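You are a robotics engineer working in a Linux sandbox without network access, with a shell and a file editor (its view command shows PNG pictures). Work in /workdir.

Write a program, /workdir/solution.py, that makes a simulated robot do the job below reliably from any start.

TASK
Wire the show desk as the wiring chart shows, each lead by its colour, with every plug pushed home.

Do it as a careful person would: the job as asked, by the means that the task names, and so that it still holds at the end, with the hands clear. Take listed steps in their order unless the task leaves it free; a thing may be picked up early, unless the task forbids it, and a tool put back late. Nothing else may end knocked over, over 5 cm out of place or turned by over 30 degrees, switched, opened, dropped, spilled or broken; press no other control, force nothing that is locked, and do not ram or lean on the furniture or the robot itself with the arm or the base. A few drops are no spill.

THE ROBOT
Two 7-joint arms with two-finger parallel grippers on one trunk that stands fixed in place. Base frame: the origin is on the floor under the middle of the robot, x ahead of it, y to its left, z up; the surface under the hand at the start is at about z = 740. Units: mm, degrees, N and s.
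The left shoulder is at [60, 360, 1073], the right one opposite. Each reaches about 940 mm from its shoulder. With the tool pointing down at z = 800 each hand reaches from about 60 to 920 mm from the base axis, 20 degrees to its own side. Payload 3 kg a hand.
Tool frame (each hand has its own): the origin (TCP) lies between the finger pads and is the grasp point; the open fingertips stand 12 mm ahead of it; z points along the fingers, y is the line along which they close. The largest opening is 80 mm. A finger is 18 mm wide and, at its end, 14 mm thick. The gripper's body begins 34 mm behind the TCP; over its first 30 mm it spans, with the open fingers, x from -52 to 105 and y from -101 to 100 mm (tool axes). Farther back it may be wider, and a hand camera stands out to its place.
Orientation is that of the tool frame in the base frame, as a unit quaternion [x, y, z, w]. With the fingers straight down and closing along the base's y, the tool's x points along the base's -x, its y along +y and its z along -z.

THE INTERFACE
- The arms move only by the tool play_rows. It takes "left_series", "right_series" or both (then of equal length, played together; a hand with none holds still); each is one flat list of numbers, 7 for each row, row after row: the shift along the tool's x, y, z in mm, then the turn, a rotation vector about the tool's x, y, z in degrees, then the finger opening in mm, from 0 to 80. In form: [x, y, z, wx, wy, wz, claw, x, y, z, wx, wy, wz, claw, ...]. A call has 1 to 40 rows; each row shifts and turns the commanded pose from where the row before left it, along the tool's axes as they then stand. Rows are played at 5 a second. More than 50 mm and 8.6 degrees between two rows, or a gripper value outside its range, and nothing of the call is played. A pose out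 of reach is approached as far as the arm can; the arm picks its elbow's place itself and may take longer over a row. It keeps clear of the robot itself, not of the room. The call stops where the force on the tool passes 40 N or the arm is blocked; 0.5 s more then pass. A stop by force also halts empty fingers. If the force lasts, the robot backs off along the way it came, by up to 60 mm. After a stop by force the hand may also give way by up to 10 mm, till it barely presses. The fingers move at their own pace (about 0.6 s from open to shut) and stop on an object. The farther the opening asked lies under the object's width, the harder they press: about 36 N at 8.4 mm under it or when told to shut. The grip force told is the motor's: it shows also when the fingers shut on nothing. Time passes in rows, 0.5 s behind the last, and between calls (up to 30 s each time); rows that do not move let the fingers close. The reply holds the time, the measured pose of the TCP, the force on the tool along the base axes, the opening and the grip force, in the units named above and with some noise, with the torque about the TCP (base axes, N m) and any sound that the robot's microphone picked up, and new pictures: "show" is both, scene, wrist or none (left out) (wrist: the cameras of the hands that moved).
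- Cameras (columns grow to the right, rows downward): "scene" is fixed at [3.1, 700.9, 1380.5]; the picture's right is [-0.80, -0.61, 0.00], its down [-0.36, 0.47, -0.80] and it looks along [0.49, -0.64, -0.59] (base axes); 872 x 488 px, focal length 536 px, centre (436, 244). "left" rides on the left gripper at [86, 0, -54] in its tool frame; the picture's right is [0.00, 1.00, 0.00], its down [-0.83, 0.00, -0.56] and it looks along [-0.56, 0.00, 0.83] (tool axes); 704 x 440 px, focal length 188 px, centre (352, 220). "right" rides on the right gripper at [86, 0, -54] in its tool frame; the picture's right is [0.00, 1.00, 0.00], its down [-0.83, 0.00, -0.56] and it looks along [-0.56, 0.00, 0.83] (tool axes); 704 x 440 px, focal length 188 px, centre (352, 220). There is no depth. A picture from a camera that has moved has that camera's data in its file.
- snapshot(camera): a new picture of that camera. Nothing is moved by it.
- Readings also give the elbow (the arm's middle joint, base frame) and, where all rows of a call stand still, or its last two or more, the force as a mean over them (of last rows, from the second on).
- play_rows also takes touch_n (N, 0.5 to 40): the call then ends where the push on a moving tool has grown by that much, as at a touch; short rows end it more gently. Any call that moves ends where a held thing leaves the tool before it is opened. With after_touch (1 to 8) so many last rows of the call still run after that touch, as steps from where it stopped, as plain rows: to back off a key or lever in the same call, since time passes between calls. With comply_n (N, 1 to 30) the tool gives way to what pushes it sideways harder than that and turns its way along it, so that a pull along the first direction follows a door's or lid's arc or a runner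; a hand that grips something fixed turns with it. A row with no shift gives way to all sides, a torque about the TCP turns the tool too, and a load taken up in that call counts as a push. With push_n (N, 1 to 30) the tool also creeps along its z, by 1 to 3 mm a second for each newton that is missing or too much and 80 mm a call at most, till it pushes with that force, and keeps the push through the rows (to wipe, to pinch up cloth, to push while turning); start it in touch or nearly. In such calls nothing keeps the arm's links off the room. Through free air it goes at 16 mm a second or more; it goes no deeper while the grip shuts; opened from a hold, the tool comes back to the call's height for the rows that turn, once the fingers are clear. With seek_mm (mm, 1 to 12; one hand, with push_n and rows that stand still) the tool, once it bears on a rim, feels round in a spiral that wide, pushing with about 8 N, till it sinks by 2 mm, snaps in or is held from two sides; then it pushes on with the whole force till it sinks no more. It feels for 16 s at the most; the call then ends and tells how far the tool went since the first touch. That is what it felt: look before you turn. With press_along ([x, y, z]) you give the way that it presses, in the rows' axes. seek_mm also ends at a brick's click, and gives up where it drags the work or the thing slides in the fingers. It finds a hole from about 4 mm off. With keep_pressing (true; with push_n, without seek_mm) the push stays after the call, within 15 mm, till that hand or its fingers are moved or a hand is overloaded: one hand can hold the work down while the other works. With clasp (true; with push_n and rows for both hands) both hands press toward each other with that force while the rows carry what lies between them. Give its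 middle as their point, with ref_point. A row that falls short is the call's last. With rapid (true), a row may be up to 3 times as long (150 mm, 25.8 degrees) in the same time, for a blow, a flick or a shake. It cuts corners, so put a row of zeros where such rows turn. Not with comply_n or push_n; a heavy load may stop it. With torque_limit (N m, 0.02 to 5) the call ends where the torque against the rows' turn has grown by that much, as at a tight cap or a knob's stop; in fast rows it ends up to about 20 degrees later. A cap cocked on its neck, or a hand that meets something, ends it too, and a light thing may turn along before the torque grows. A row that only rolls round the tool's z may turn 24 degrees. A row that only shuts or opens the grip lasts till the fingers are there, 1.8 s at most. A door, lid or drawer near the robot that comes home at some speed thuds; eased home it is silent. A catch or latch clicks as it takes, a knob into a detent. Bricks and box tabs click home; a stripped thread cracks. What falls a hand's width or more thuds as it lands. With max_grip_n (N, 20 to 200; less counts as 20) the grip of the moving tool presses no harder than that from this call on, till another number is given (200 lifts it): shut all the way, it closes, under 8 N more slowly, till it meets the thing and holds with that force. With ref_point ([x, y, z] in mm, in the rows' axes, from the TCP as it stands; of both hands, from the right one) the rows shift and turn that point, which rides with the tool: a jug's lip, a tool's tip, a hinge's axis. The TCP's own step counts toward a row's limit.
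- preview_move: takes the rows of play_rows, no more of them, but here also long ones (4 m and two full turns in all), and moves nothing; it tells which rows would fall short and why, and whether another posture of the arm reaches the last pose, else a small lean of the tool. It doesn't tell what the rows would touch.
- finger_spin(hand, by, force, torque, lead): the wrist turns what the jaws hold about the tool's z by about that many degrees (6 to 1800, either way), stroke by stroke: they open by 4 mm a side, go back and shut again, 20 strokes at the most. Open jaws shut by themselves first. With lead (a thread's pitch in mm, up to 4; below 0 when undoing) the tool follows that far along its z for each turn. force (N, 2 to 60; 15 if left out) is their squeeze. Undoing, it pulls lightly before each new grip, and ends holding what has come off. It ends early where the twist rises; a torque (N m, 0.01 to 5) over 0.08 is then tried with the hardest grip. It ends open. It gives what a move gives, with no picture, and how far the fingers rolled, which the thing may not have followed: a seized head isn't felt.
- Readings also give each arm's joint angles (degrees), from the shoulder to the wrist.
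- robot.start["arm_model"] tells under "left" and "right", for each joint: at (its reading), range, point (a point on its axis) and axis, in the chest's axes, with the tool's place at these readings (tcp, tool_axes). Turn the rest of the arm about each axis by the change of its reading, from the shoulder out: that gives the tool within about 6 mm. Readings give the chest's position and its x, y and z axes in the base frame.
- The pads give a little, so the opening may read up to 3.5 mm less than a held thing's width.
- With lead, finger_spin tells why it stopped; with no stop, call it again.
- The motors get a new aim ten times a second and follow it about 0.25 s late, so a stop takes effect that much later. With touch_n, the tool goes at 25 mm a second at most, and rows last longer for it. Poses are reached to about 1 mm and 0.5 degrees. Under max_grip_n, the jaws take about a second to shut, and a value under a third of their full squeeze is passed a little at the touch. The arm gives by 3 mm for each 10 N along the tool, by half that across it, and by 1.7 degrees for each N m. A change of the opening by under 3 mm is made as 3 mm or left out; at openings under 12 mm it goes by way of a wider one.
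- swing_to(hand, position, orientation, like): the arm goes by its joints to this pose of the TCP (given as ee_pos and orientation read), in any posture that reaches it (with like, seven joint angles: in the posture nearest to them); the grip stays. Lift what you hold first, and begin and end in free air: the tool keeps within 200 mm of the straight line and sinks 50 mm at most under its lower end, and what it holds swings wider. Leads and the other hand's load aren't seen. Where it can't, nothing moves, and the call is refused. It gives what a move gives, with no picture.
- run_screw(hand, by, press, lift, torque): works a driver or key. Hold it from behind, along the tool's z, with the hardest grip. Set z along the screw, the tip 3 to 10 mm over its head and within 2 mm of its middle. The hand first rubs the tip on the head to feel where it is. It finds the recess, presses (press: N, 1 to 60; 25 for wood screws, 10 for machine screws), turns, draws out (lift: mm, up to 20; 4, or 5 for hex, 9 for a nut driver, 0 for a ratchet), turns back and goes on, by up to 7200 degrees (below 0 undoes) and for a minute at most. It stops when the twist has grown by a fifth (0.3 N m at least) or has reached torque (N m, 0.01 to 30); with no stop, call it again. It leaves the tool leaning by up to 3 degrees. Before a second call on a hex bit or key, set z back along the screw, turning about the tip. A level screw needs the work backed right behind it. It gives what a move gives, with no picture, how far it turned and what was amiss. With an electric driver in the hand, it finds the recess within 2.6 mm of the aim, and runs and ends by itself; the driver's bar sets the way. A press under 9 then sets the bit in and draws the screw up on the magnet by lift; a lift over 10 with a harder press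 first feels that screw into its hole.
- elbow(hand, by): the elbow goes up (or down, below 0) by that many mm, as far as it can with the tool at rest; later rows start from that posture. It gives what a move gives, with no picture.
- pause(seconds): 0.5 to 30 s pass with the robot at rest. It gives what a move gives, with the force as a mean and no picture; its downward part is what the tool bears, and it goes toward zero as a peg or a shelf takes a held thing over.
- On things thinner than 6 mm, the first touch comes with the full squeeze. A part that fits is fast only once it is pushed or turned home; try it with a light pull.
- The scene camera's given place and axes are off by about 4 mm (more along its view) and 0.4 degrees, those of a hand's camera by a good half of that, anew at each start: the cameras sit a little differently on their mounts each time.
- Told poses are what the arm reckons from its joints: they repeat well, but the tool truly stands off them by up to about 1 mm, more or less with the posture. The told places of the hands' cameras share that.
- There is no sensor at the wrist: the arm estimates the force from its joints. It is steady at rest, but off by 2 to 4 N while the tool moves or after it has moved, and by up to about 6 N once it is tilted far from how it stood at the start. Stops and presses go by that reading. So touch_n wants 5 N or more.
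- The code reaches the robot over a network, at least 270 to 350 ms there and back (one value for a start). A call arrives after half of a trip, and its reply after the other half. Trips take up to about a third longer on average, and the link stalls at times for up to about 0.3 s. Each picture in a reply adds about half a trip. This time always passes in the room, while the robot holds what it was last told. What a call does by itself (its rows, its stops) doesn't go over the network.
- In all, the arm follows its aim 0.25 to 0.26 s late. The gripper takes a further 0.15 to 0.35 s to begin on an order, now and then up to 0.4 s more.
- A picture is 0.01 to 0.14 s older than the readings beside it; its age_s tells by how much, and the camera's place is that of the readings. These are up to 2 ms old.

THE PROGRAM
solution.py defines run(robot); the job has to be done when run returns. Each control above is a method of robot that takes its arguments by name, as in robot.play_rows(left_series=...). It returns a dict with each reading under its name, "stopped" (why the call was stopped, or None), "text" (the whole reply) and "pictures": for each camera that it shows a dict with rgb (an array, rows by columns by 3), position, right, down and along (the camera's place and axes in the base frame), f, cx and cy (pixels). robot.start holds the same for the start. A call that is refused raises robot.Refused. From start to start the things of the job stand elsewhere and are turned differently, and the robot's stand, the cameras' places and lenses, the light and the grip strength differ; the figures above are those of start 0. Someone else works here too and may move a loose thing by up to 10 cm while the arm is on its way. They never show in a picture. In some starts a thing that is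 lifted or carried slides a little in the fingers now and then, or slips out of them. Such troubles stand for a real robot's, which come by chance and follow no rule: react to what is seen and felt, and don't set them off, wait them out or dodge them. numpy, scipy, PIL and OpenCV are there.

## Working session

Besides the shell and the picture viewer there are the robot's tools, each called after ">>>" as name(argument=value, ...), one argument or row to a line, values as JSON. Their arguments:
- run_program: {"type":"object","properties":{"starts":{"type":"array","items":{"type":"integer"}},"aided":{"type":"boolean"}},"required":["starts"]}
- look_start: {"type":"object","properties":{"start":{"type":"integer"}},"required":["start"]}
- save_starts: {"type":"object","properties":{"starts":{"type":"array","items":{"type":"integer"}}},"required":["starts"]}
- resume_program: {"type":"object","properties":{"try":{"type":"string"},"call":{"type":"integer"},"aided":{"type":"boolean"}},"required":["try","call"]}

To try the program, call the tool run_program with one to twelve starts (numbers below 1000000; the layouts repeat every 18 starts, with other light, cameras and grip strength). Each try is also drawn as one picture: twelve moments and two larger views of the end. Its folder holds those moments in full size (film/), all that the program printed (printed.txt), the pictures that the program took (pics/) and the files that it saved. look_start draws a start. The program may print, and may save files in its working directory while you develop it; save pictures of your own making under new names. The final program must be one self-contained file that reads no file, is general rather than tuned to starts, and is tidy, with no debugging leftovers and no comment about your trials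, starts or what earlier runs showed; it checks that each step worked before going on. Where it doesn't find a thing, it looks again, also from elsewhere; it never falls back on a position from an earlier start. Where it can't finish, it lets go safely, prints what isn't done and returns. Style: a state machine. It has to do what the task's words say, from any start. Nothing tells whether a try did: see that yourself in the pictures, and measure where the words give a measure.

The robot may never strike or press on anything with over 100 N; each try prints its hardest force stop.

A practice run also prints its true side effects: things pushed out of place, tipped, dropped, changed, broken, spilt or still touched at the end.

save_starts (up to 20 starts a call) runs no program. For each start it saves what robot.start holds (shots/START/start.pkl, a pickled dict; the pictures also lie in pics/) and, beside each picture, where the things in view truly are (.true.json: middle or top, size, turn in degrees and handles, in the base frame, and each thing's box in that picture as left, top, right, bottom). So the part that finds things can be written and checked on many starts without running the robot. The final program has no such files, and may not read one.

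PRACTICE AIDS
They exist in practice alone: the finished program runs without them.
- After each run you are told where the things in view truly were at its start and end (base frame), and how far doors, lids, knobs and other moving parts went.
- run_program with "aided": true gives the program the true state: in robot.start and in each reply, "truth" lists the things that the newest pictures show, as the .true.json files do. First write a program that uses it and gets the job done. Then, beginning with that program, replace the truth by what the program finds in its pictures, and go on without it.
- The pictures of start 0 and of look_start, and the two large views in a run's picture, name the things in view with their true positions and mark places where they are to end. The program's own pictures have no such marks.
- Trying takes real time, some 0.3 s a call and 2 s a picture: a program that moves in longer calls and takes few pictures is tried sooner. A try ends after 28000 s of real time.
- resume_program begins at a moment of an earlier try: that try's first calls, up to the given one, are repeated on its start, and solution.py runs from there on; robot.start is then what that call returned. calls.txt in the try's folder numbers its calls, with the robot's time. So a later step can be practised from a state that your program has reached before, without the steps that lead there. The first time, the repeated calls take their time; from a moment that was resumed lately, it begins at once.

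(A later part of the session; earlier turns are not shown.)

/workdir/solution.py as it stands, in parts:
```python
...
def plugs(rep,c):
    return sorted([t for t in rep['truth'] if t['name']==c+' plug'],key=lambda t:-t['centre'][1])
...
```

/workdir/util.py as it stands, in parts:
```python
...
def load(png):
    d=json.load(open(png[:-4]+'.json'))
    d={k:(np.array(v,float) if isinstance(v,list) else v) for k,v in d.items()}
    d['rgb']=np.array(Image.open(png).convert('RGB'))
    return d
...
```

View /workdir/v/a.png

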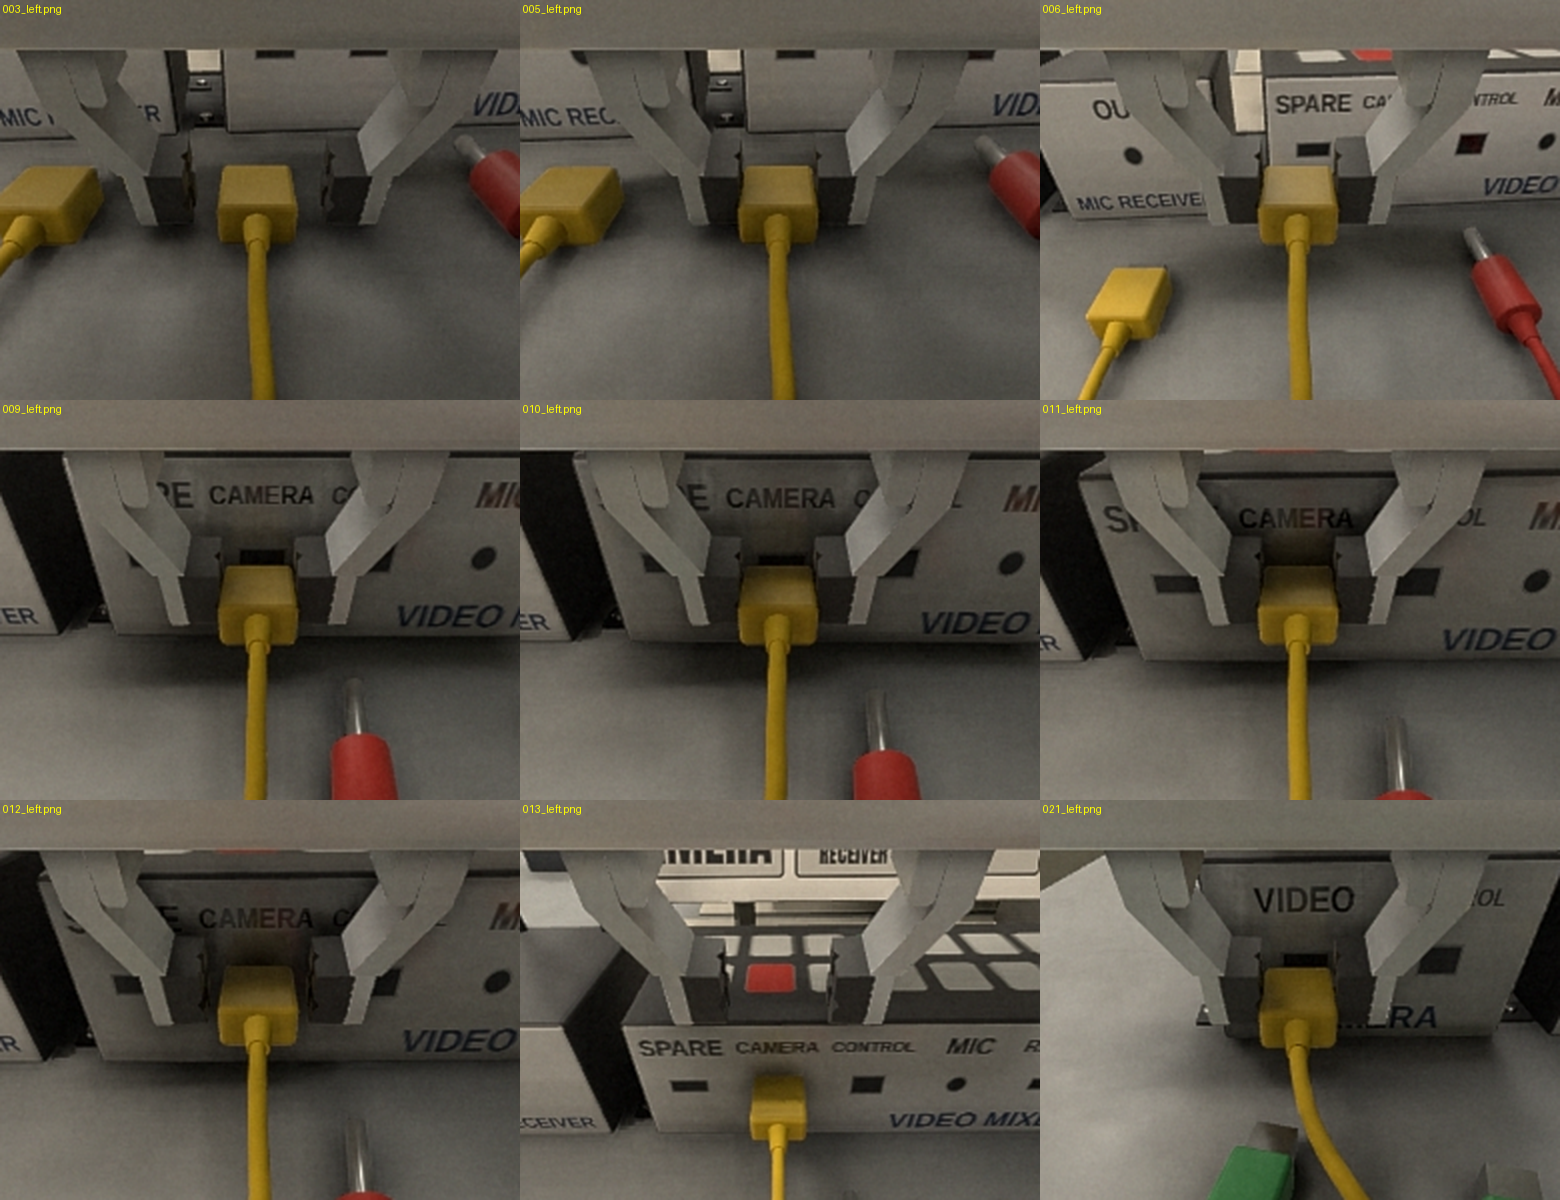

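```bash
cd /workdir; mkdir -p src; cat > src/a_base.py <<'EOF'
"""Wire the show desk as its chart shows.

Lengths are in mm and angles in degrees.  The desk frame has its origin on the floor under the
front of the row of devices, x into the panels, y to the left and z up.
"""
import itertools
from dataclasses import dataclass

import cv2
import numpy as np
from scipy import ndimage
from scipy.optimize import least_squares
from scipy.spatial.transform import Rotation

TABLE_Z = 740.0
DEVICE_TOP_Z = TABLE_Z + 60.0
SOCKET_Z = TABLE_Z + 32.0
MIXER_PORTS, DEVICE_PORTS = 8, 6

BODY, BOOT = 28.0, 10.0             # lengths of a plug's body and of its strain relief
CORD_RADIUS, CORD_LENGTH = 2.2, 400.0


@dataclass(frozen=True)
class Kind:
    """A lead's colour (hue; None for black) and the shape of its plugs."""
    hue: float
    width: float
    height: float
    tip: float
    round: bool


KINDS = {
    'yellow': Kind(46.0, 21.0, 12.0, 9.0, False),
    'green': Kind(135.0, 16.0, 14.0, 13.0, False),
    'red': Kind(2.0, 15.0, 15.0, 30.0, True),
    'orange': Kind(25.0, 17.0, 11.0, 9.0, False),
    'black': Kind(None, 13.0, 13.0, 10.0, True),
    'blue': Kind(218.0, 21.0, 12.0, 9.0, False),
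}
COLOURS = list(KINDS)

CAMERA_IN_TOOL = np.array([86.0, 0.0, -54.0])
UP = np.array([0.0, 0.0, 1.0])


# ---------------------------------------------------------------------------------- geometry

def turn(axes, *angles):
    return Rotation.from_euler(axes, angles, degrees=True).as_matrix().reshape(3, 3)


def tool_down(yaw, tilt=0.0):
    """Fingers down, camera behind them, facing along yaw; tilt swings the fingers forward."""
    return turn('ZY', yaw, -tilt) @ np.diag([-1.0, 1.0, -1.0])


def heading(yaw):
    return np.array([np.cos(np.radians(yaw)), np.sin(np.radians(yaw)), 0.0])


def wrap(angle):
    return (angle + 180.0) % 360.0 - 180.0


def box(xs, ys, zs):
    """All points with these x, y and z values."""
    return np.array(list(itertools.product(xs, ys, zs)), float)


@dataclass
class Pose:
    """A place and the axes that go with it."""
    p: np.ndarray
    R: np.ndarray

    def out(self, points):
        return np.asarray(points, float) @ self.R.T + self.p

    def into(self, points):
        return (np.asarray(points, float) - self.p) @ self.R

    def __matmul__(self, other):
        return Pose(self.out(other.p), self.R @ other.R)

    def inverse(self):
        return Pose(-self.p @ self.R, self.R.T)

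    def nudged(self, change):
        """Shifted by change[:3] and turned by change[3:], both along its own axes."""
        change = np.asarray(change, float)
        return self @ Pose(change[:3], Rotation.from_rotvec(change[3:], degrees=True).as_matrix())

    @property
    def yaw(self):
        return np.degrees(np.arctan2(self.R[1, 0], self.R[0, 0]))

    @property
    def pitch(self):
        """How far the x axis points upward."""
        return np.degrees(np.arcsin(np.clip(self.R[2, 0], -1, 1)))


# ---------------------------------------------------------------------------------- pictures

class View:
    """A hand camera's picture, with the camera's pose corrected for the error of its mount."""

    def __init__(self, picture, tool, gap, mount=np.zeros(6)):
        self.rgb = np.asarray(picture['rgb'])[..., :3].astype(np.float32)
        u, _, v = np.linalg.svd(np.column_stack([picture[k] for k in ('right', 'down', 'along')]))
        self.told = Pose(np.asarray(picture['position'], float), u @ v)
        self.camera = self.told.nudged(mount)
        self.f = float(picture['f'])
        self.centre = np.array([picture['cx'], picture['cy']]) - 0.5
        self.tool, self.gap = tool, gap
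        self.grey = self.rgb.mean(axis=2)
        self.open = self._past_gripper()

    def project(self, points, camera=None):
        q = (camera or self.camera).into(points)
        return self.centre + self.f * q[..., :2] / np.maximum(q[..., 2:], 1e-3)

    def rays(self, pixels):
        flat = (np.asarray(pixels, float) - self.centre) / self.f
        return np.concatenate([flat, np.ones_like(flat[..., :1])], axis=-1) @ self.camera.R.T

    def on_plane(self, pixels, point, normal):
        rays = self.rays(pixels)
        return self.camera.p + rays * (((point - self.camera.p) @ normal) / (rays @ normal))[..., None]

    def sample(self, image, points, outside=0.0):
        return pixel_values(image, self.project(points), outside)

    def sees(self, points):
        return self.sample(self.open.astype(np.float32), points) > 0.99

    def outline(self, points):
        """The convex outline of these points in the picture."""
        return cv2.convexHull(self.project(points).astype(np.float32))[:, 0]

    def stencil(self, *solids):
        """The pixels that these convex solids cover."""
        mask = np.zeros(self.grey.shape, np.uint8)
        for solid in solids:
            corners = np.clip(self.outline(solid), -4000, 4000)
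            cv2.fillConvexPoly(mask, np.round(corners * 16).astype(np.int32), 1, shift=4)
        return mask.astype(bool)

    def _past_gripper(self):
        solids = [box([-30, 30], [-110, 110], [-60, -31])]
        for side in (-1, 1):
            inner = self.gap / 2 - 3
            pad = box([-12, 12], side * (inner + np.array([0, 20])), [-13, 15])
            root = box([-14, 14], side * (inner + np.array([6, 36])), [-40, -24])
            solids += [pad, np.vstack([pad[pad[:, 2] < 0], root])]
        return ~self.stencil(*(self.tool.out(solid) for solid in solids))


def pixel_values(image, pixels, outside=0.0):
    """The image's values at these (column, row) places, between pixels too."""
    if image.ndim == 3:
        return np.stack([pixel_values(image[..., k], pixels, outside) for k in range(3)], axis=-1)
    return ndimage.map_coordinates(image, [pixels[..., 1], pixels[..., 0]], order=1, cval=outside)


def disc(size):
    return cv2.getStructuringElement(cv2.MORPH_ELLIPSE, (size, size))

EOF
cat > src/b_desk.py <<'EOF'

# ---------------------------------------------------------------------------------- the devices

def find_row(views):
    """The desk frame, from the long edge between the devices' dark tops and their light fronts.

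    Its origin lies at the middle of that edge.  None where no such edge shows.
    """
    along, depth = np.arange(-600.0, 601.0, 4.0), np.arange(330.0, 900.0, 2.0)
    grid = np.stack(np.broadcast_arrays(depth[:, None], along, DEVICE_TOP_Z), axis=-1)
    logs = [np.where(v.open, np.log(v.grey + 8), np.nan) for v in views]
    best = (0.0, None, None, None)
    for yaw in np.arange(-30.0, 30.1, 1.0):
        points = grid @ turn('Z', yaw).T
        edge = np.zeros(grid.shape[:2])
        for view, log in zip(views, logs):
            level = view.sample(log, points, np.nan)
            front = np.roll(level, 2, axis=0)
            top = np.maximum(np.roll(level, -2, axis=0), np.roll(level, -4, axis=0))
            edge = np.maximum(edge, np.clip(np.nan_to_num(front - top) / 0.6, 0, 1) ** 2)
        score = edge[5:-5].sum(axis=1)
        k = int(score.argmax()) + 5
        if score.max() > best[0]:
            best = (score.max(), yaw, depth[k], edge[k - 2:k + 3].max(axis=0))
    score, yaw, front, edge = best
    if score < 70:
        return None
    runs, _ = ndimage.label(ndimage.binary_closing(ndimage.binary_opening(edge > 0.3, [1] * 4), [1] * 25))
    span = along[runs == np.bincount(runs[runs > 0]).argmax()]
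    return Pose(turn('Z', yaw) @ [front, (span[0] + span[-1]) / 2, 0.0], turn('Z', yaw))


def socket_marks(view, desk):
    """The pixels at the middles of the dark sockets that this view shows on the light panels."""
    cell = 0.5
    along = desk.into(view.camera.p)[1] + np.arange(230.0, -230.0, -cell)
    height = SOCKET_Z + np.arange(24.0, -24.0, -cell)
    points = desk.out(np.stack(np.broadcast_arrays(0.0, along, height[:, None]), axis=-1))
    level = cv2.GaussianBlur(view.sample(view.grey, points), (0, 0), 1.0)
    seen = view.sees(points)
    panel = cv2.morphologyEx(level, cv2.MORPH_CLOSE, np.ones((29, 41), np.uint8))
    panel = np.minimum(panel, cv2.morphologyEx(level, cv2.MORPH_CLOSE, np.ones((1, 45), np.uint8)))
    dark = 1 - level / np.maximum(panel, 1)
    blobs, count = ndimage.label(ndimage.binary_opening(dark > 0.25, disc(7)))
    marks = []
    for k, (rows, cols) in enumerate(ndimage.find_objects(blobs), 1):
        blob = blobs == k
        tall, wide = (rows.stop - rows.start) * cell, (cols.stop - cols.start) * cell
        near = ndimage.binary_dilation(blob, iterations=4)
        ring = ndimage.binary_dilation(near, iterations=5) & ~near
        if not (4 <= tall <= 14 and 5 <= wide <= 20 and blob[rows, cols].mean() > 0.65):
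            continue
        if not seen[ring].all() or np.percentile(level[ring], 5) < 0.72 * np.median(level[ring]):
            continue
        weight = np.clip(dark / np.median(dark[blob]) - 0.25, 0, 0.5) * near
        middle = np.tensordot(weight, points, 2) / weight.sum()
        if abs(middle[2] - SOCKET_Z) < 13:
            marks.append(view.project(middle))
    return marks

EOF
cat > dev.py <<'EOF'
import glob,os,pickle,json,sys,time
src=''.join(open(f).read() for f in sorted(glob.glob('/workdir/src/[a-y]_*.py')))
exec(compile(src,'src','exec'))
from PIL import Image
def start_views(s):
    d=pickle.load(open(f'/workdir/shots/{s}/start.pkl','rb'))
    return [View(d['pictures'][h],Pose(np.array(d[h+'_ee_pos']),Rotation.from_quat(d[h+'_orientation']).as_matrix()),d[h+'_finger_gap']) for h in ('left','right')]
CAMR=np.array([[0,1,0],[-0.8275,0,-0.5615],[-0.5615,0,0.8275]]).T
def file_view(png,gap=80,mount=np.zeros(6)):
    d=json.load(open(png[:-4]+'.json')); d['rgb']=np.array(Image.open(png).convert('RGB'))
    R=np.column_stack([d[k] for k in ('right','down','along')])@CAMR.T
    return View(d,Pose(np.array(d['position'])-R@CAMERA_IN_TOOL,R),gap,mount)
def u8(v): return np.ascontiguousarray(np.clip(v.rgb,0,255).astype(np.uint8))
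def poly(im,px,col=(255,0,255),closed=True,s=1):
    cv2.polylines(im,[np.round(((np.clip(px,-3000,3000)+.5)*s-.5)*16).astype(np.int32)],closed,col,1,cv2.LINE_AA,shift=4)
def sheet(ims,out,cols=3,rot=True,scale=1):
    ims=[np.ascontiguousarray(i[::-1,::-1]) if rot else i for i in ims]
    if scale!=1: ims=[cv2.resize(i,None,fx=scale,fy=scale,interpolation=cv2.INTER_AREA if scale<1 else cv2.INTER_CUBIC) for i in ims]
    h=max(i.shape[0] for i in ims);w=max(i.shape[1] for i in ims)
    M=np.zeros((h*((len(ims)+cols-1)//cols),w*min(cols,len(ims)),3),np.uint8)
    for k,i in enumerate(ims): M[(k//cols)*h:(k//cols)*h+i.shape[0],(k%cols)*w:(k%cols)*w+i.shape[1]]=i
    Image.fromarray(M).save(out)
EOF
sed -i 's/return Rotation.from_euler(axes, angles, degrees=True).as_matrix().reshape(3, 3)/return Rotation.from_euler(axes, [angles], degrees=True).as_matrix()[0]/' src/a_base.py
python3 -c "
from dev import *
ims=[]
for s in range(18):
    vs=start_views(s); t=time.time(); d=find_row(vs); print(s,None if d is None else (d.p.round(),round(d.yaw)),round(time.time()-t,1))
    if s in (4,7,12):
      for v in vs:
        im=u8(v); im[~v.open]//=2
        poly(im,v.project(d.out([[0,y,800] for y in np.linspace(-420,420,20)])),closed=False); ims.append(im)
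sheet(ims,'v/a.png',2,scale=.8)
"
```

```text
0 (array([544.,   4.,   0.]), 0) 1.0
1 (array([594., -48.,   0.]), 0) 0.8
2 (array([596., -42.,   0.]), 0) 0.9
3 (array([547., -46.,   0.]), 1) 0.9
4 (array([696., -96.,   0.]), 0) 0.9
5 (array([596., -44.,   0.]), 0) 0.9
6 (array([648.,  56.,   0.]), 0) 0.9
7 (array([596.,   2.,   0.]), 0) 0.8
8 (array([598., -92.,   0.]), 0) 0.9
9 (array([644.,  54.,   0.]), 0) 0.8
10 (array([696.,   4.,   0.]), 0) 0.8
11 (array([546.,   0.,   0.]), 0) 0.7
12 (array([694., -94.,   0.]), 0) 0.8
13 (array([ 598., -138.,    0.]), 0) 0.9
14 (array([ 646., -138.,    0.]), 0) 0.8
15 (array([644., -96.,   0.]), 0) 0.8
16 (array([694., -42.,   0.]), 0) 0.8
17 (array([546., -46.,   0.]), 0) 0.8
```

View /workdir/v/a.png

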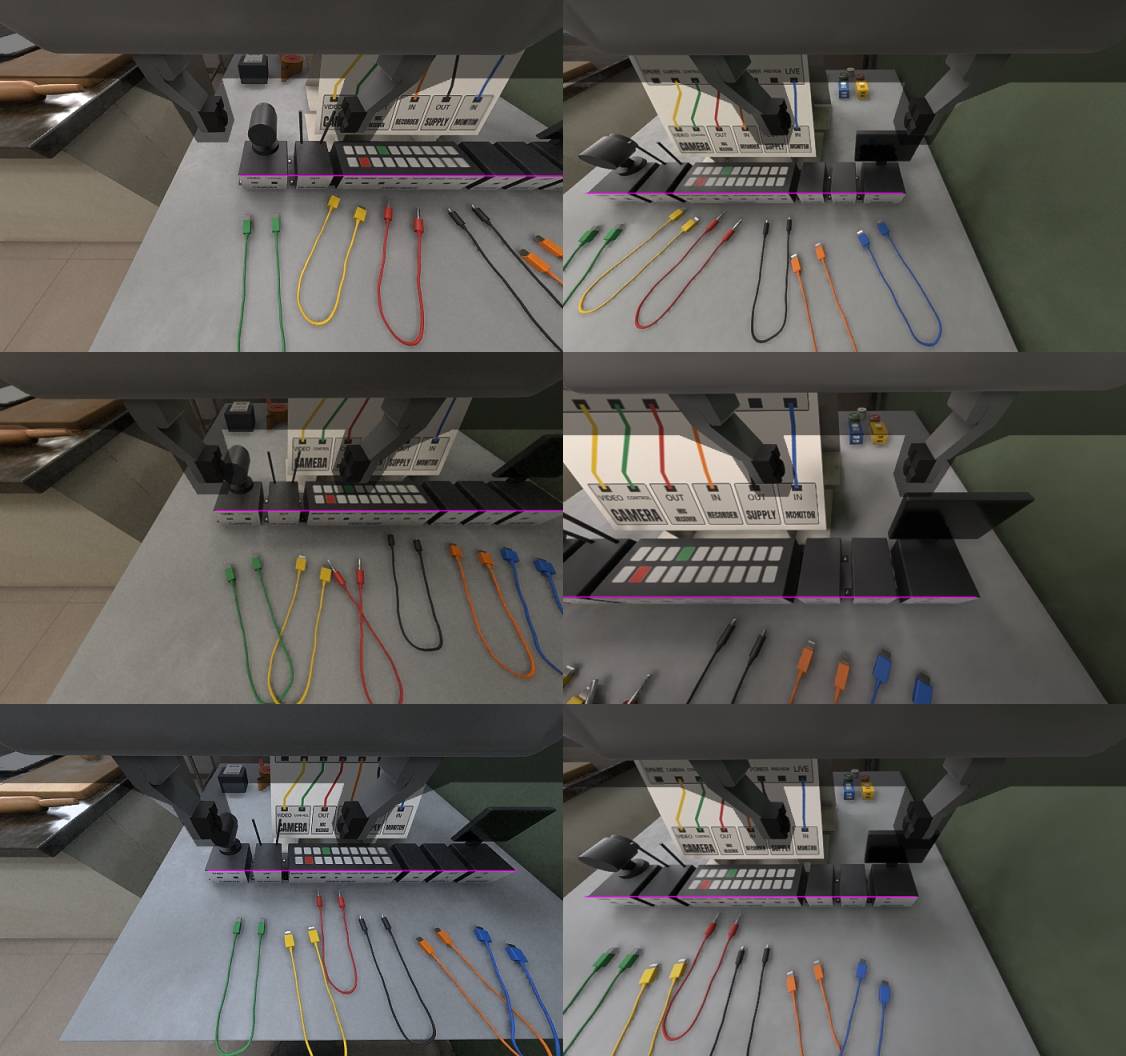

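```bash
cd /workdir; df -h . | tail -1; sed -i 's/solids = \[box(\[-30, 30\], \[-110, 110\], \[-60, -31\])\]/solids = [box([-25, 25], [-110, 110], [-60, -32])]/' src/a_base.py
cat > src/m_arm.py <<'EOF'

# ---------------------------------------------------------------------------------- the arms

class Arm:
    """One arm: its last reading, the pose it was last told, and moves to absolute poses."""

    def __init__(self, robot, name):
        self.robot, self.name = robot, name
        self.side = 1 if name == 'left' else -1
        self.mount = np.zeros(6)
        self._note(robot.start)
        self.aim, self.grip = self.pose, self.gap

    def _note(self, reply):
        self.reply = reply
        self.pose = Pose(np.array(reply[self.name + '_ee_pos'], float),
                         Rotation.from_quat(reply[self.name + '_orientation']).as_matrix())
        self.gap = float(reply[self.name + '_finger_gap'])
        self.force = np.array(reply[self.name + '_force'], float)

    def off_by(self, pose):
        """How far the tool stands from this pose, in mm and in degrees."""
        return (np.linalg.norm(pose.p - self.pose.p),
                np.degrees(Rotation.from_matrix(pose.R.T @ self.pose.R).magnitude()))

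    def play(self, rows, end, **options):
        """Plays rows that lead to the pose end; True if nothing stopped them."""
        series = {self.name + '_series': [float(x) for row in rows for x in row]}
        self._note(self.robot.play_rows(**series, **options))
        shift, angle = self.off_by(end)
        stopped = bool(self.reply['stopped'])
        self.aim = self.pose if stopped or shift > 2.0 or angle > 0.8 else end
        return not stopped

    def move(self, *poses, grip=None, step=40.0, rest=0, look=False, **options):
        """Goes through these poses in straight lines; True if nothing stopped it."""
        self.grip = self.grip if grip is None else float(np.clip(grip, 0, 80))
        rows, ends, here = [], [], self.aim
        for pose in poses:
            spin = Rotation.from_matrix(here.R.T @ pose.R).as_rotvec(degrees=True)
            count = int(np.ceil(max(np.linalg.norm(pose.p - here.p) / step, np.linalg.norm(spin) / 7, 1)))
            shift = (pose.p - here.p) / count
            for _ in range(count):
                change = np.concatenate([shift @ here.R, spin / count])
                here = here.nudged(change)
                rows.append([*change, self.grip])
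                ends.append(here)
        for _ in range(max(rest, int(look))):
            rows.append([0.0] * 6 + [self.grip])
            ends.append(here)
        for first in range(0, len(rows), 40):
            last = min(first + 40, len(rows))
            if look and last == len(rows):
                options['show'] = 'wrist'
            if not self.play(rows[first:last], ends[last - 1], **options):
                return False
        return True

    def view(self):
        """The picture of this hand's camera as it stands now."""
        picture = (self.reply.get('pictures') or {}).get(self.name)
        if picture is None:
            picture = self.robot.snapshot(camera=self.name)['pictures'][self.name]
        return View(picture, self.pose, self.gap, self.mount)

EOF
cat > dbg_log.py <<'EOF'

import json as _json
_view0=Arm.view
TAG=['']
def _view(self):
    v=_view0(self)
    import sys
    fr=sys._getframe(1)
    with open('views.jsonl','a') as f:
        f.write(_json.dumps(dict(hand=self.name,by=fr.f_code.co_name,tag=TAG[0],t=self.reply['time_s'],cam=v.told.p.tolist(),along=v.told.R[:,2].tolist(),p=v.tool.p.tolist(),R=v.tool.R.tolist(),gap=v.gap,mount=list(map(float,self.mount)),
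            truth=[t for t in self.reply.get('truth',[]) if 'plug' in t['name']]))+'\n')
    return v
Arm.view=_view
EOF
cat src/a_base.py src/b_desk.py src/m_arm.py dbg_log.py > solution.py; cat >> solution.py <<'EOF'
def run(robot):
    arms=[Arm(robot,n) for n in ('left','right')]
    desk=find_row([a.view() for a in arms])
    print('desk',desk.p,desk.yaw)
    for a in arms:
        o=arms[1] if a is arms[0] else arms[0]
        o.move(Pose(np.array([430,o.side*400,1050.]),tool_down(0)))
        if a.side==1:
            for x,z,tilt in ((-120,1040,25),(-100,1000,40)):
                TAG[0]='chart'
                a.move(desk@Pose(np.array([x,0,z]),tool_down(0,tilt)),look=True); a.view()
        TAG[0]='cal'
        for y,yaw,tilt,z in ((0,0,10,850),(130,-25,-8,850),(130,25,25,835),(280,20,-8,850),(280,-20,25,835)):
            p=np.array([0,a.side*y,z])-heading(yaw*a.side)*100
            ok=a.move(desk@Pose(p,tool_down(yaw*a.side,tilt)),look=True); a.view()
            print(ok,a.off_by(a.aim),a.reply['stopped'])
        TAG[0]='over'
        for y in (300,100):
            ok=a.move(desk@Pose(np.array([-80,a.side*y,900.]),tool_down(0,-10)),look=True); a.view()
            print(ok,a.off_by(a.aim),a.reply['stopped'])
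        if a.side==-1:
            TAG[0]='hand'
            a.move(desk@Pose(np.array([-200,-250,950.]),tool_down(0,0)))
            o.move(desk@Pose(np.array([-100,300,1000.]),tool_down(0,0)))
            o.move(desk@Pose(np.array([-60,300,860.]),tool_down(0,0)))
            a.move(desk@Pose(np.array([-60,-20,950.]),tool_down(90,40)),look=True); a.view()
EOF
cat >> dev.py <<'EOF'
def run_views(run):
    run=glob.glob(f'/workdir/runs/{run}*')[0]
    pics=[(f[:-5]+'.png',json.load(open(f))) for f in sorted(glob.glob(run+'/pics/*.json')) if 'true' not in f]
    out=[];k0=0
    for l in open(run+'/views.jsonl'):
        m=json.loads(l)
        c=[k for k,(f,j) in enumerate(pics) if m['hand'] in f and np.allclose(j['position'],m['cam'],atol=.06) and np.allclose(j['along'],m['along'],atol=3e-4)]
        c2=[k for k in c if k>=k0] or c[-1:]
        if not c2: continue
        k=c2[0]; k0=k+1
        m['png']=pics[k][0]; m['json']=pics[k][1]; out.append(m)
    return out
def mview(m,mount=None):
    d=dict(m['json']); d['rgb']=np.array(Image.open(m['png']).convert('RGB'))
    return View(d,Pose(np.array(m['p']),np.array(m['R'])),m['gap'],np.array(m['mount']) if mount is None else mount)
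EOF
```

```text
/dev/vda        252G  1.5G   80G   2% /
```

>>> run_program(
  starts=[0,6,7,8,10,13],
  aided=true,
)

```text
start 0: the program ran to its end; ended at 59 s after 22 calls; force stops 0; side effects: none; picture: runs/004_start0/film.png
truly, at the start (base frame, mm): yellow lead middle [346.0, 232.0, 743.0]; yellow plug middle [472.0, 252.0, 746.0], turned -95.0 degrees; yellow plug middle [467.0, 192.0, 746.0], turned -95.0 degrees; green lead middle [334.0, 414.0, 743.0]; green plug middle [464.0, 411.0, 747.0], turned -105.0 degrees; green plug middle [449.0, 353.0, 747.0], turned -105.0 degrees; red lead middle [343.0, 100.0, 743.0]; red plug middle [473.0, 115.0, 747.0], turned -97.0 degrees; red plug middle [467.0, 56.0, 747.0], turned -97.0 degrees; orange lead middle [263.0, -58.0, 743.0]; orange plug middle [392.0, -38.0, 745.0], turned -94.0 degrees; orange plug middle [382.0, -99.0, 746.0], turned -96.0 degrees; black lead middle [374.0, -117.0, 743.0]; black plug middle [500.0, -99.0, 746.0], turned -97.0 degrees; black plug middle [497.0, -160.0, 746.0], turned -96.0 degrees; blue lead middle [337.0, -372.0, 743.0]
truly, at the end (base frame, mm): yellow lead middle [346.0, 232.0, 743.0]; yellow plug middle [472.0, 252.0, 746.0], turned -95.0 degrees; yellow plug middle [467.0, 192.0, 746.0], turned -95.0 degrees; green lead middle [334.0, 414.0, 743.0]; green plug middle [464.0, 411.0, 747.0], turned -105.0 degrees; green plug middle [449.0, 353.0, 747.0], turned -105.0 degrees; red lead middle [343.0, 100.0, 743.0]; red plug middle [473.0, 115.0, 747.0], turned -97.0 degrees; red plug middle [467.0, 56.0, 747.0], turned -97.0 degrees; orange lead middle [263.0, -58.0, 743.0]; orange plug middle [392.0, -38.0, 745.0],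 turned -94.0 degrees; orange plug middle [382.0, -99.0, 746.0], turned -96.0 degrees; black lead middle [374.0, -117.0, 743.0]; black plug middle [500.0, -99.0, 746.0], turned -97.0 degrees; black plug middle [497.0, -160.0, 746.0], turned -96.0 degrees; blue lead middle [337.0, -372.0, 743.0]
desk [544.   4.   0.] 0.0
True (np.float64(0.44721359549992734), np.float64(0.28740533585762096)) None
True (np.float64(0.3593788035076121), np.float64(0.20073849783228767)) None
True (np.float64(0.7074776619565171), np.float64(0.15910971045864816)) None
True (np.float64(1.628432186288194), np.float64(0.18359706173434068)) None
True (np.float64(0.9158395856168772), np.float64(0.24011860453662714)) None
True (np.float64(1.0440306508909984), np.float64(0.26355826774145913)) None
True (np.float64(0.899999999999472), np.float64(0.2635582677414569)) None
True (np.float64(0.5656854249497899), np.float64(0.2078104298140422)) None
True (np.float64(0.7378500218762382), np.float64(0.1276052809278243)) None
True (np.float64(0.4113476361407512), np.float64(0.289491860113468)) None
True (np.float64(0.25148368915680686), np.float64(0.04368731796021379)) None
True (np.float64(0.6599539487537285), np.float64(0.17043161830836442)) None
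True (np.float64(0.6403124237431819), np.float64(0.11570436464483888)) None
True (np.float64(0.6403124237430976), np.float64(0.1733385576511931)) None

start 6: the program crashed; ended at 1 s after 1 calls; force stops 0; side effects: none; picture: runs/004_start6/film.png
truly, at the start (base frame, mm): yellow lead middle [463.0, 291.0, 743.0]; yellow plug middle [589.0, 315.0, 746.0], turned -93.0 degrees; yellow plug middle [586.0, 255.0, 746.0], turned -93.0 degrees; green lead middle [423.0, 429.0, 743.0]; green plug middle [553.0, 421.0, 747.0], turned -107.0 degrees; green plug middle [535.0, 363.0, 747.0], turned -107.0 degrees; red lead middle [466.0, 125.0, 743.0]; red plug middle [593.0, 155.0, 747.0], turned -90.0 degrees; red plug middle [593.0, 95.0, 747.0], turned -90.0 degrees; orange lead middle [385.0, -143.0, 744.0]; orange plug middle [504.0, -98.0, 746.0], turned -86.0 degrees; orange plug middle [514.0, -159.0, 745.0], turned -81.0 degrees; black lead middle [436.0, -75.0, 743.0]; black plug middle [537.0, 7.0, 746.0], turned -64.0 degrees; black plug middle [560.0, -49.0, 746.0], turned -64.0 degrees; blue lead middle [456.0, -278.0, 743.0]
truly, at the end (base frame, mm): yellow lead middle [463.0, 291.0, 743.0]; yellow plug middle [589.0, 315.0, 746.0], turned -93.0 degrees; yellow plug middle [586.0, 255.0, 746.0], turned -93.0 degrees; green lead middle [423.0, 429.0, 743.0]; green plug middle [553.0, 421.0, 747.0], turned -107.0 degrees; green plug middle [535.0, 363.0, 747.0], turned -107.0 degrees; red lead middle [466.0, 125.0, 743.0]; red plug middle [593.0, 155.0, 747.0], turned -90.0 degrees; red plug middle [593.0, 95.0, 747.0], turned -90.0 degrees; orange lead middle [385.0, -143.0, 744.0]; orange plug middle [504.0, -98.0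, 746.0], turned -86.0 degrees; orange plug middle [514.0, -159.0, 745.0], turned -81.0 degrees; black lead middle [436.0, -75.0, 743.0]; black plug middle [537.0, 7.0, 746.0], turned -64.0 degrees; black plug middle [560.0, -49.0, 746.0], turned -64.0 degrees; blue lead middle [456.0, -278.0, 743.0]
desk [648.  56.   0.] 0.0
Traceback (most recent call last):
  File "solution.py", line 315, in run
    o.move(Pose(np.array([430,o.side*400,1050.]),tool_down(0)))
    ~~~~~~^^^^^^^^^^^^^^^^^^^^^^^^^^^^^^^^^^^^^^^^^^^^^^^^^^^^^
  File "solution.py", line 285, in move
    if not self.play(rows[first:last], ends[last - 1], **options):
           ~~~~~~~~~^^^^^^^^^^^^^^^^^^^^^^^^^^^^^^^^^^^^^^^^^^^^^
  File "solution.py", line 259, in play
    self._note(self.robot.play_rows(**series, **options))
               ~~~~~~~~~~~~~~~~~~~~^^^^^^^^^^^^^^^^^^^^^
Refused: 80.2 is not a number from 0 to 80

start 7: the program crashed; ended at 1 s after 1 calls; force stops 0; side effects: none; picture: runs/004_start7/film.png
truly, at the start (base frame, mm): yellow lead middle [353.0, 236.0, 744.0]; yellow plug middle [483.0, 223.0, 746.0], turned -103.0 degrees; yellow plug middle [460.0, 171.0, 746.0], turned -107.0 degrees; green lead middle [357.0, 303.0, 744.0]; green plug middle [462.0, 377.0, 747.0], turned -67.0 degrees; green plug middle [487.0, 322.0, 747.0], turned -70.0 degrees; red lead middle [343.0, 112.0, 745.0]; red plug middle [462.0, 148.0, 749.0], turned 115.0 degrees; red plug middle [466.0, 95.0, 747.0], turned 76.0 degrees; orange lead middle [388.0, -136.0, 743.0]; orange plug middle [516.0, -145.0, 745.0], turned -108.0 degrees; orange plug middle [497.0, -202.0, 745.0], turned -108.0 degrees; black lead middle [419.0, -1.0, 743.0]; black plug middle [547.0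, -6.0, 746.0], turned -106.0 degrees; black plug middle [532.0, -64.0, 746.0], turned -106.0 degrees; blue lead middle [380.0, -232.0, 743.0]
truly, at the end (base frame, mm): yellow lead middle [353.0, 236.0, 744.0]; yellow plug middle [483.0, 223.0, 746.0], turned -103.0 degrees; yellow plug middle [460.0, 171.0, 746.0], turned -107.0 degrees; green lead middle [357.0, 303.0, 744.0]; green plug middle [462.0, 377.0, 747.0], turned -67.0 degrees; green plug middle [487.0, 322.0, 747.0], turned -70.0 degrees; red lead middle [343.0, 112.0, 745.0]; red plug middle [462.0, 148.0, 749.0], turned 115.0 degrees; red plug middle [466.0, 95.0, 747.0], turned 76.0 degrees; orange lead middle [388.0, -136.0, 743.0]; orange plug middle [516.0, -145.0, 745.0], turned -108.0 degrees; orange plug middle [497.0, -202.0, 745.0], turned -108.0 degrees; black lead middle [419.0, -1.0, 743.0]; black plug middle [547.0, -6.0, 746.0], turned -106.0 degrees; black plug middle [532.0, -64.0, 746.0], turned -106.0 degrees; blue lead middle [380.0, -232.0, 743.0]
desk [596.   2.   0.] 0.0
Traceback (most recent call last):
  File "solution.py", line 315, in run
    o.move(Pose(np.array([430,o.side*400,1050.]),tool_down(0)))
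    ~~~~~~^^^^^^^^^^^^^^^^^^^^^^^^^^^^^^^^^^^^^^^^^^^^^^^^^^^^^
  File "solution.py", line 285, in move
    if not self.play(rows[first:last], ends[last - 1], **options):
           ~~~~~~~~~^^^^^^^^^^^^^^^^^^^^^^^^^^^^^^^^^^^^^^^^^^^^^
  File "solution.py", line 259, in play
    self._note(self.robot.play_rows(**series, **options))
               ~~~~~~~~~~~~~~~~~~~~^^^^^^^^^^^^^^^^^^^^^
Refused: 80.1 is not a number from 0 to 80

start 8: the program ran to its end; ended at 57 s after 22 calls; force stops 0; side effects: none; picture: runs/004_start8/film.png
truly, at the start (base frame, mm): yellow lead middle [375.0, 98.0, 743.0]; yellow plug middle [501.0, 122.0, 746.0], turned -93.0 degrees; yellow plug middle [498.0, 62.0, 746.0], turned -93.0 degrees; green lead middle [361.0, 310.0, 743.0]; green plug middle [488.0, 280.0, 747.0], turned -117.0 degrees; green plug middle [461.0, 226.0, 747.0], turned -117.0 degrees; red lead middle [373.0, -41.0, 743.0]; red plug middle [495.0, 6.0, 747.0], turned -82.0 degrees; red plug middle [503.0, -53.0, 747.0], turned -82.0 degrees; orange lead middle [319.0, -161.0, 743.0]; orange plug middle [445.0, -139.0, 745.0], turned -94.0 degrees; orange plug middle [441.0, -199.0, 745.0], turned -94.0 degrees; black lead middle [431.0, -169.0, 744.0]; black plug middle [552.0, -129.0, 746.0], turned -88.0 degrees; black plug middle [554.0, -190.0, 746.0], turned -88.0 degrees; blue lead middle [368.0, -326.0, 743.0]
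truly, at the end (base frame, mm): yellow lead middle [375.0, 98.0, 743.0]; yellow plug middle [501.0, 122.0, 746.0], turned -93.0 degrees; yellow plug middle [498.0, 62.0, 746.0], turned -93.0 degrees; green lead middle [361.0, 310.0, 743.0]; green plug middle [488.0, 280.0, 747.0], turned -117.0 degrees; green plug middle [461.0, 226.0, 747.0], turned -117.0 degrees; red lead middle [373.0, -41.0, 743.0]; red plug middle [495.0, 6.0, 747.0], turned -82.0 degrees; red plug middle [503.0, -53.0, 747.0], turned -82.0 degrees; orange lead middle [319.0, -161.0, 743.0]; orange plug middle [445.0, -139.0, 745.0], turned -94.0 degrees; orange plug middle [441.0, -199.0, 745.0], turned -94.0 degrees; black lead middle [431.0, -169.0, 744.0]; black plug middle [552.0, -129.0, 746.0], turned -88.0 degrees; black plug middle [554.0, -190.0, 746.0], turned -88.0 degrees; blue lead middle [368.0, -326.0, 743.0]
desk [598. -92.   0.] 0.0
True (np.float64(0.7348469228349175), np.float64(0.16286236751029318)) None
True (np.float64(1.4277918034984152), np.float64(0.20073849783230097)) None
True (np.float64(0.5581382975787839), np.float64(0.22840611820332754)) None
True (np.float64(0.8831880398902483), np.float64(0.2058117026844733)) None
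True (np.float64(0.9676772015509071), np.float64(0.39315526184456095)) None
True (np.float64(1.0440306508909385), np.float64(0.21248344108055753)) None
True (np.float64(0.9273618495491748), np.float64(0.24141508164752884)) None
True (np.float64(0.9219544457296032), np.float64(0.27448318584985354)) None
True (np.float64(1.0013779210452176), np.float64(0.3770892109889161)) None
True (np.float64(0.4370117829996568), np.float64(0.2894918601134571)) None
True (np.float64(0.9443203998940449), np.float64(0.3534527414687055)) None
True (np.float64(1.002905803389397), np.float64(0.17738546884516676)) None
True (np.float64(1.0488088481704658), np.float64(0.173338557651198)) None
True (np.float64(0.8602325267044318), np.float64(0.13002814644850677)) None

start 10: the program ran to its end; ended at 62 s after 22 calls; force stops 0; side effects: none; picture: runs/004_start10/film.png
truly, at the start (base frame, mm): yellow lead middle [474.0, 302.0, 744.0]; yellow plug middle [595.0, 260.0, 746.0], turned -124.0 degrees; yellow plug middle [561.0, 210.0, 746.0], turned -124.0 degrees; green lead middle [482.0, 331.0, 744.0]; green plug middle [595.0, 395.0, 747.0], turned -78.0 degrees; green plug middle [612.0, 336.0, 747.0], turned -74.0 degrees; red lead middle [462.0, 93.0, 743.0]; red plug middle [584.0, 142.0, 747.0], turned -81.0 degrees; red plug middle [593.0, 83.0, 747.0], turned -81.0 degrees; orange lead middle [424.0, -70.0, 743.0]; orange plug middle [546.0, -31.0, 746.0], turned -86.0 degrees; orange plug middle [550.0, -91.0, 745.0], turned -86.0 degrees; black lead middle [526.0, -11.0, 743.0]; black plug middle [646.0, -54.0, 746.0], turned -123.0 degrees; black plug middle [613.0, -104.0, 746.0], turned -123.0 degrees; blue lead middle [521.0, -209.0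, 743.0]
truly, at the end (base frame, mm): yellow lead middle [474.0, 302.0, 744.0]; yellow plug middle [595.0, 260.0, 746.0], turned -124.0 degrees; yellow plug middle [561.0, 210.0, 746.0], turned -124.0 degrees; green lead middle [482.0, 331.0, 744.0]; green plug middle [595.0, 395.0, 747.0], turned -78.0 degrees; green plug middle [612.0, 336.0, 747.0], turned -74.0 degrees; red lead middle [462.0, 93.0, 743.0]; red plug middle [584.0, 142.0, 747.0], turned -81.0 degrees; red plug middle [593.0, 83.0, 747.0], turned -81.0 degrees; orange lead middle [424.0, -70.0, 743.0]; orange plug middle [546.0, -31.0, 746.0], turned -86.0 degrees; orange plug middle [550.0, -91.0, 745.0], turned -86.0 degrees; black lead middle [526.0, -11.0, 743.0]; black plug middle [646.0, -54.0, 746.0], turned -123.0 degrees; black plug middle [613.0, -104.0, 746.0], turned -123.0 degrees; blue lead middle [521.0, -209.0, 743.0]
desk [696.   4.   0.] 0.0
True (np.float64(1.1661903789692003), np.float64(0.11570436464483809)) None
True (np.float64(0.5142726982163823), np.float64(0.19305813877432398)) None
True (np.float64(0.4261127932509319), np.float64(0.37465160571109407)) None
True (np.float64(0.7969884358393294), np.float64(0.043687317960232105)) None
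True (np.float64(1.4468596515875995), np.float64(0.15671642234631553)) None
True (np.float64(0.5744562646538345), np.float64(0.32456692267334025)) None
True (np.float64(0.640312423743608), np.float64(0.34931121032837353)) None
True (np.float64(1.407124727946997), np.float64(0.25677616297902395)) None
True (np.float64(1.1339151297415306), np.float64(0.1637856939146624)) None
True (np.float64(1.627522842949401), np.float64(0.1486451607623948)) None
True (np.float64(0.8670065694538366), np.float64(0.3341380702998851)) None
True (np.float64(1.4891725727325873), np.float64(0.2161901053685263)) None
True (np.float64(0.734846922835167), np.float64(0.35760037270363815)) None
True (np.float64(0.9848857801792442), np.float64(0.24941275771751317)) None

start 13: the program ran to its end; ended at 59 s after 22 calls; force stops 0; side effects: none; picture: runs/004_start13/film.png
truly, at the start (base frame, mm): yellow lead middle [374.0, 105.0, 744.0]; yellow plug middle [503.0, 102.0, 746.0], turned -109.0 degrees; yellow plug middle [485.0, 43.0, 746.0], turned -103.0 degrees; green lead middle [356.0, 136.0, 745.0]; green plug middle [441.0, 231.0, 747.0], turned -57.0 degrees; green plug middle [479.0, 186.0, 747.0], turned -56.0 degrees; red lead middle [383.0, -40.0, 743.0]; red plug middle [513.0, -28.0, 747.0], turned -98.0 degrees; red plug middle [505.0, -88.0, 747.0], turned -98.0 degrees; orange lead middle [401.0, -348.0, 744.0]; orange plug middle [506.0, -276.0, 745.0], turned -68.0 degrees; orange plug middle [529.0, -331.0, 745.0], turned -68.0 degrees; black lead middle [400.0, -137.0, 743.0]; black plug middle [527.0, -156.0, 746.0], turned -112.0 degrees; black plug middle [505.0, -212.0, 746.0], turned -112.0 degrees; blue lead middle [313.0, -361.0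, 743.0]
truly, at the end (base frame, mm): yellow lead middle [374.0, 105.0, 744.0]; yellow plug middle [503.0, 102.0, 746.0], turned -109.0 degrees; yellow plug middle [485.0, 43.0, 746.0], turned -103.0 degrees; green lead middle [356.0, 136.0, 745.0]; green plug middle [441.0, 231.0, 747.0], turned -57.0 degrees; green plug middle [479.0, 186.0, 747.0], turned -56.0 degrees; red lead middle [383.0, -40.0, 743.0]; red plug middle [513.0, -28.0, 747.0], turned -98.0 degrees; red plug middle [505.0, -88.0, 747.0], turned -98.0 degrees; orange lead middle [401.0, -348.0, 744.0]; orange plug middle [506.0, -276.0, 745.0], turned -68.0 degrees; orange plug middle [529.0, -331.0, 745.0], turned -68.0 degrees; black lead middle [400.0, -137.0, 743.0]; black plug middle [527.0, -156.0, 746.0], turned -112.0 degrees; black plug middle [505.0, -212.0, 746.0], turned -112.0 degrees; blue lead middle [313.0, -361.0, 743.0]
desk [ 598. -138.    0.] 0.0
True (np.float64(0.33166247903548685), np.float64(0.24141508164754513)) None
True (np.float64(0.9460363723405215), np.float64(0.2642719202674222)) None
True (np.float64(0.5320255041119337), np.float64(0.14020937832554375)) None
True (np.float64(0.6928746875907166), np.float64(0.4480845393407869)) None
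True (np.float64(1.2220280208366434), np.float64(0.2251013536415566)) None
True (np.float64(1.1180339887500779), np.float64(0.2567761629790227)) None
True (np.float64(0.41231056256139104), np.float64(0.25677616297902395)) None
True (np.float64(1.0630145812734393), np.float64(0.42475257920327497)) None
True (np.float64(0.7959837924038962), np.float64(0.1866814777900026)) None
True (np.float64(0.7515832030422892), np.float64(0.22868414441100332)) None
True (np.float64(0.5878258368558038), np.float64(0.4574192982340241)) None
True (np.float64(0.6785854398799495), np.float64(0.2597723238214149)) None
True (np.float64(0.806225774829855), np.float64(0.18957341574841546)) None
True (np.float64(0.2999999999993861), np.float64(0.16286236751029284)) None
```

```bash
cd /workdir; sed -i 's/self.aim, self.grip = self.pose, self.gap/self.aim, self.grip = self.pose, min(self.gap, 80.0)/' src/m_arm.py; python3 -c "
from dev import *
M=run_views('004_start10'); desk=find_row([mview(m) for m in M[:2]])
ims=[]
for m in M[2:]:
    v=mview(m); im=u8(v)
    if m['tag']=='cal':
        t=time.time(); ms=socket_marks(v,desk); print(len(ms),round(time.time()-t,2),end='; ')
        for p in ms: cv2.circle(im,tuple(np.round(p).astype(int)),7,(255,0,255),1)
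    if m['hand']=='left' or m['tag']!='cal': ims.append(im)
sheet(ims,'v/a.png',3,scale=.8)
"
```

```text
6 0.07; 6 0.06; 8 0.06; 6 0.06; 3 0.04; 6 0.06; 4 0.06; 7 0.06; 5 0.06; 2 0.05; 
```

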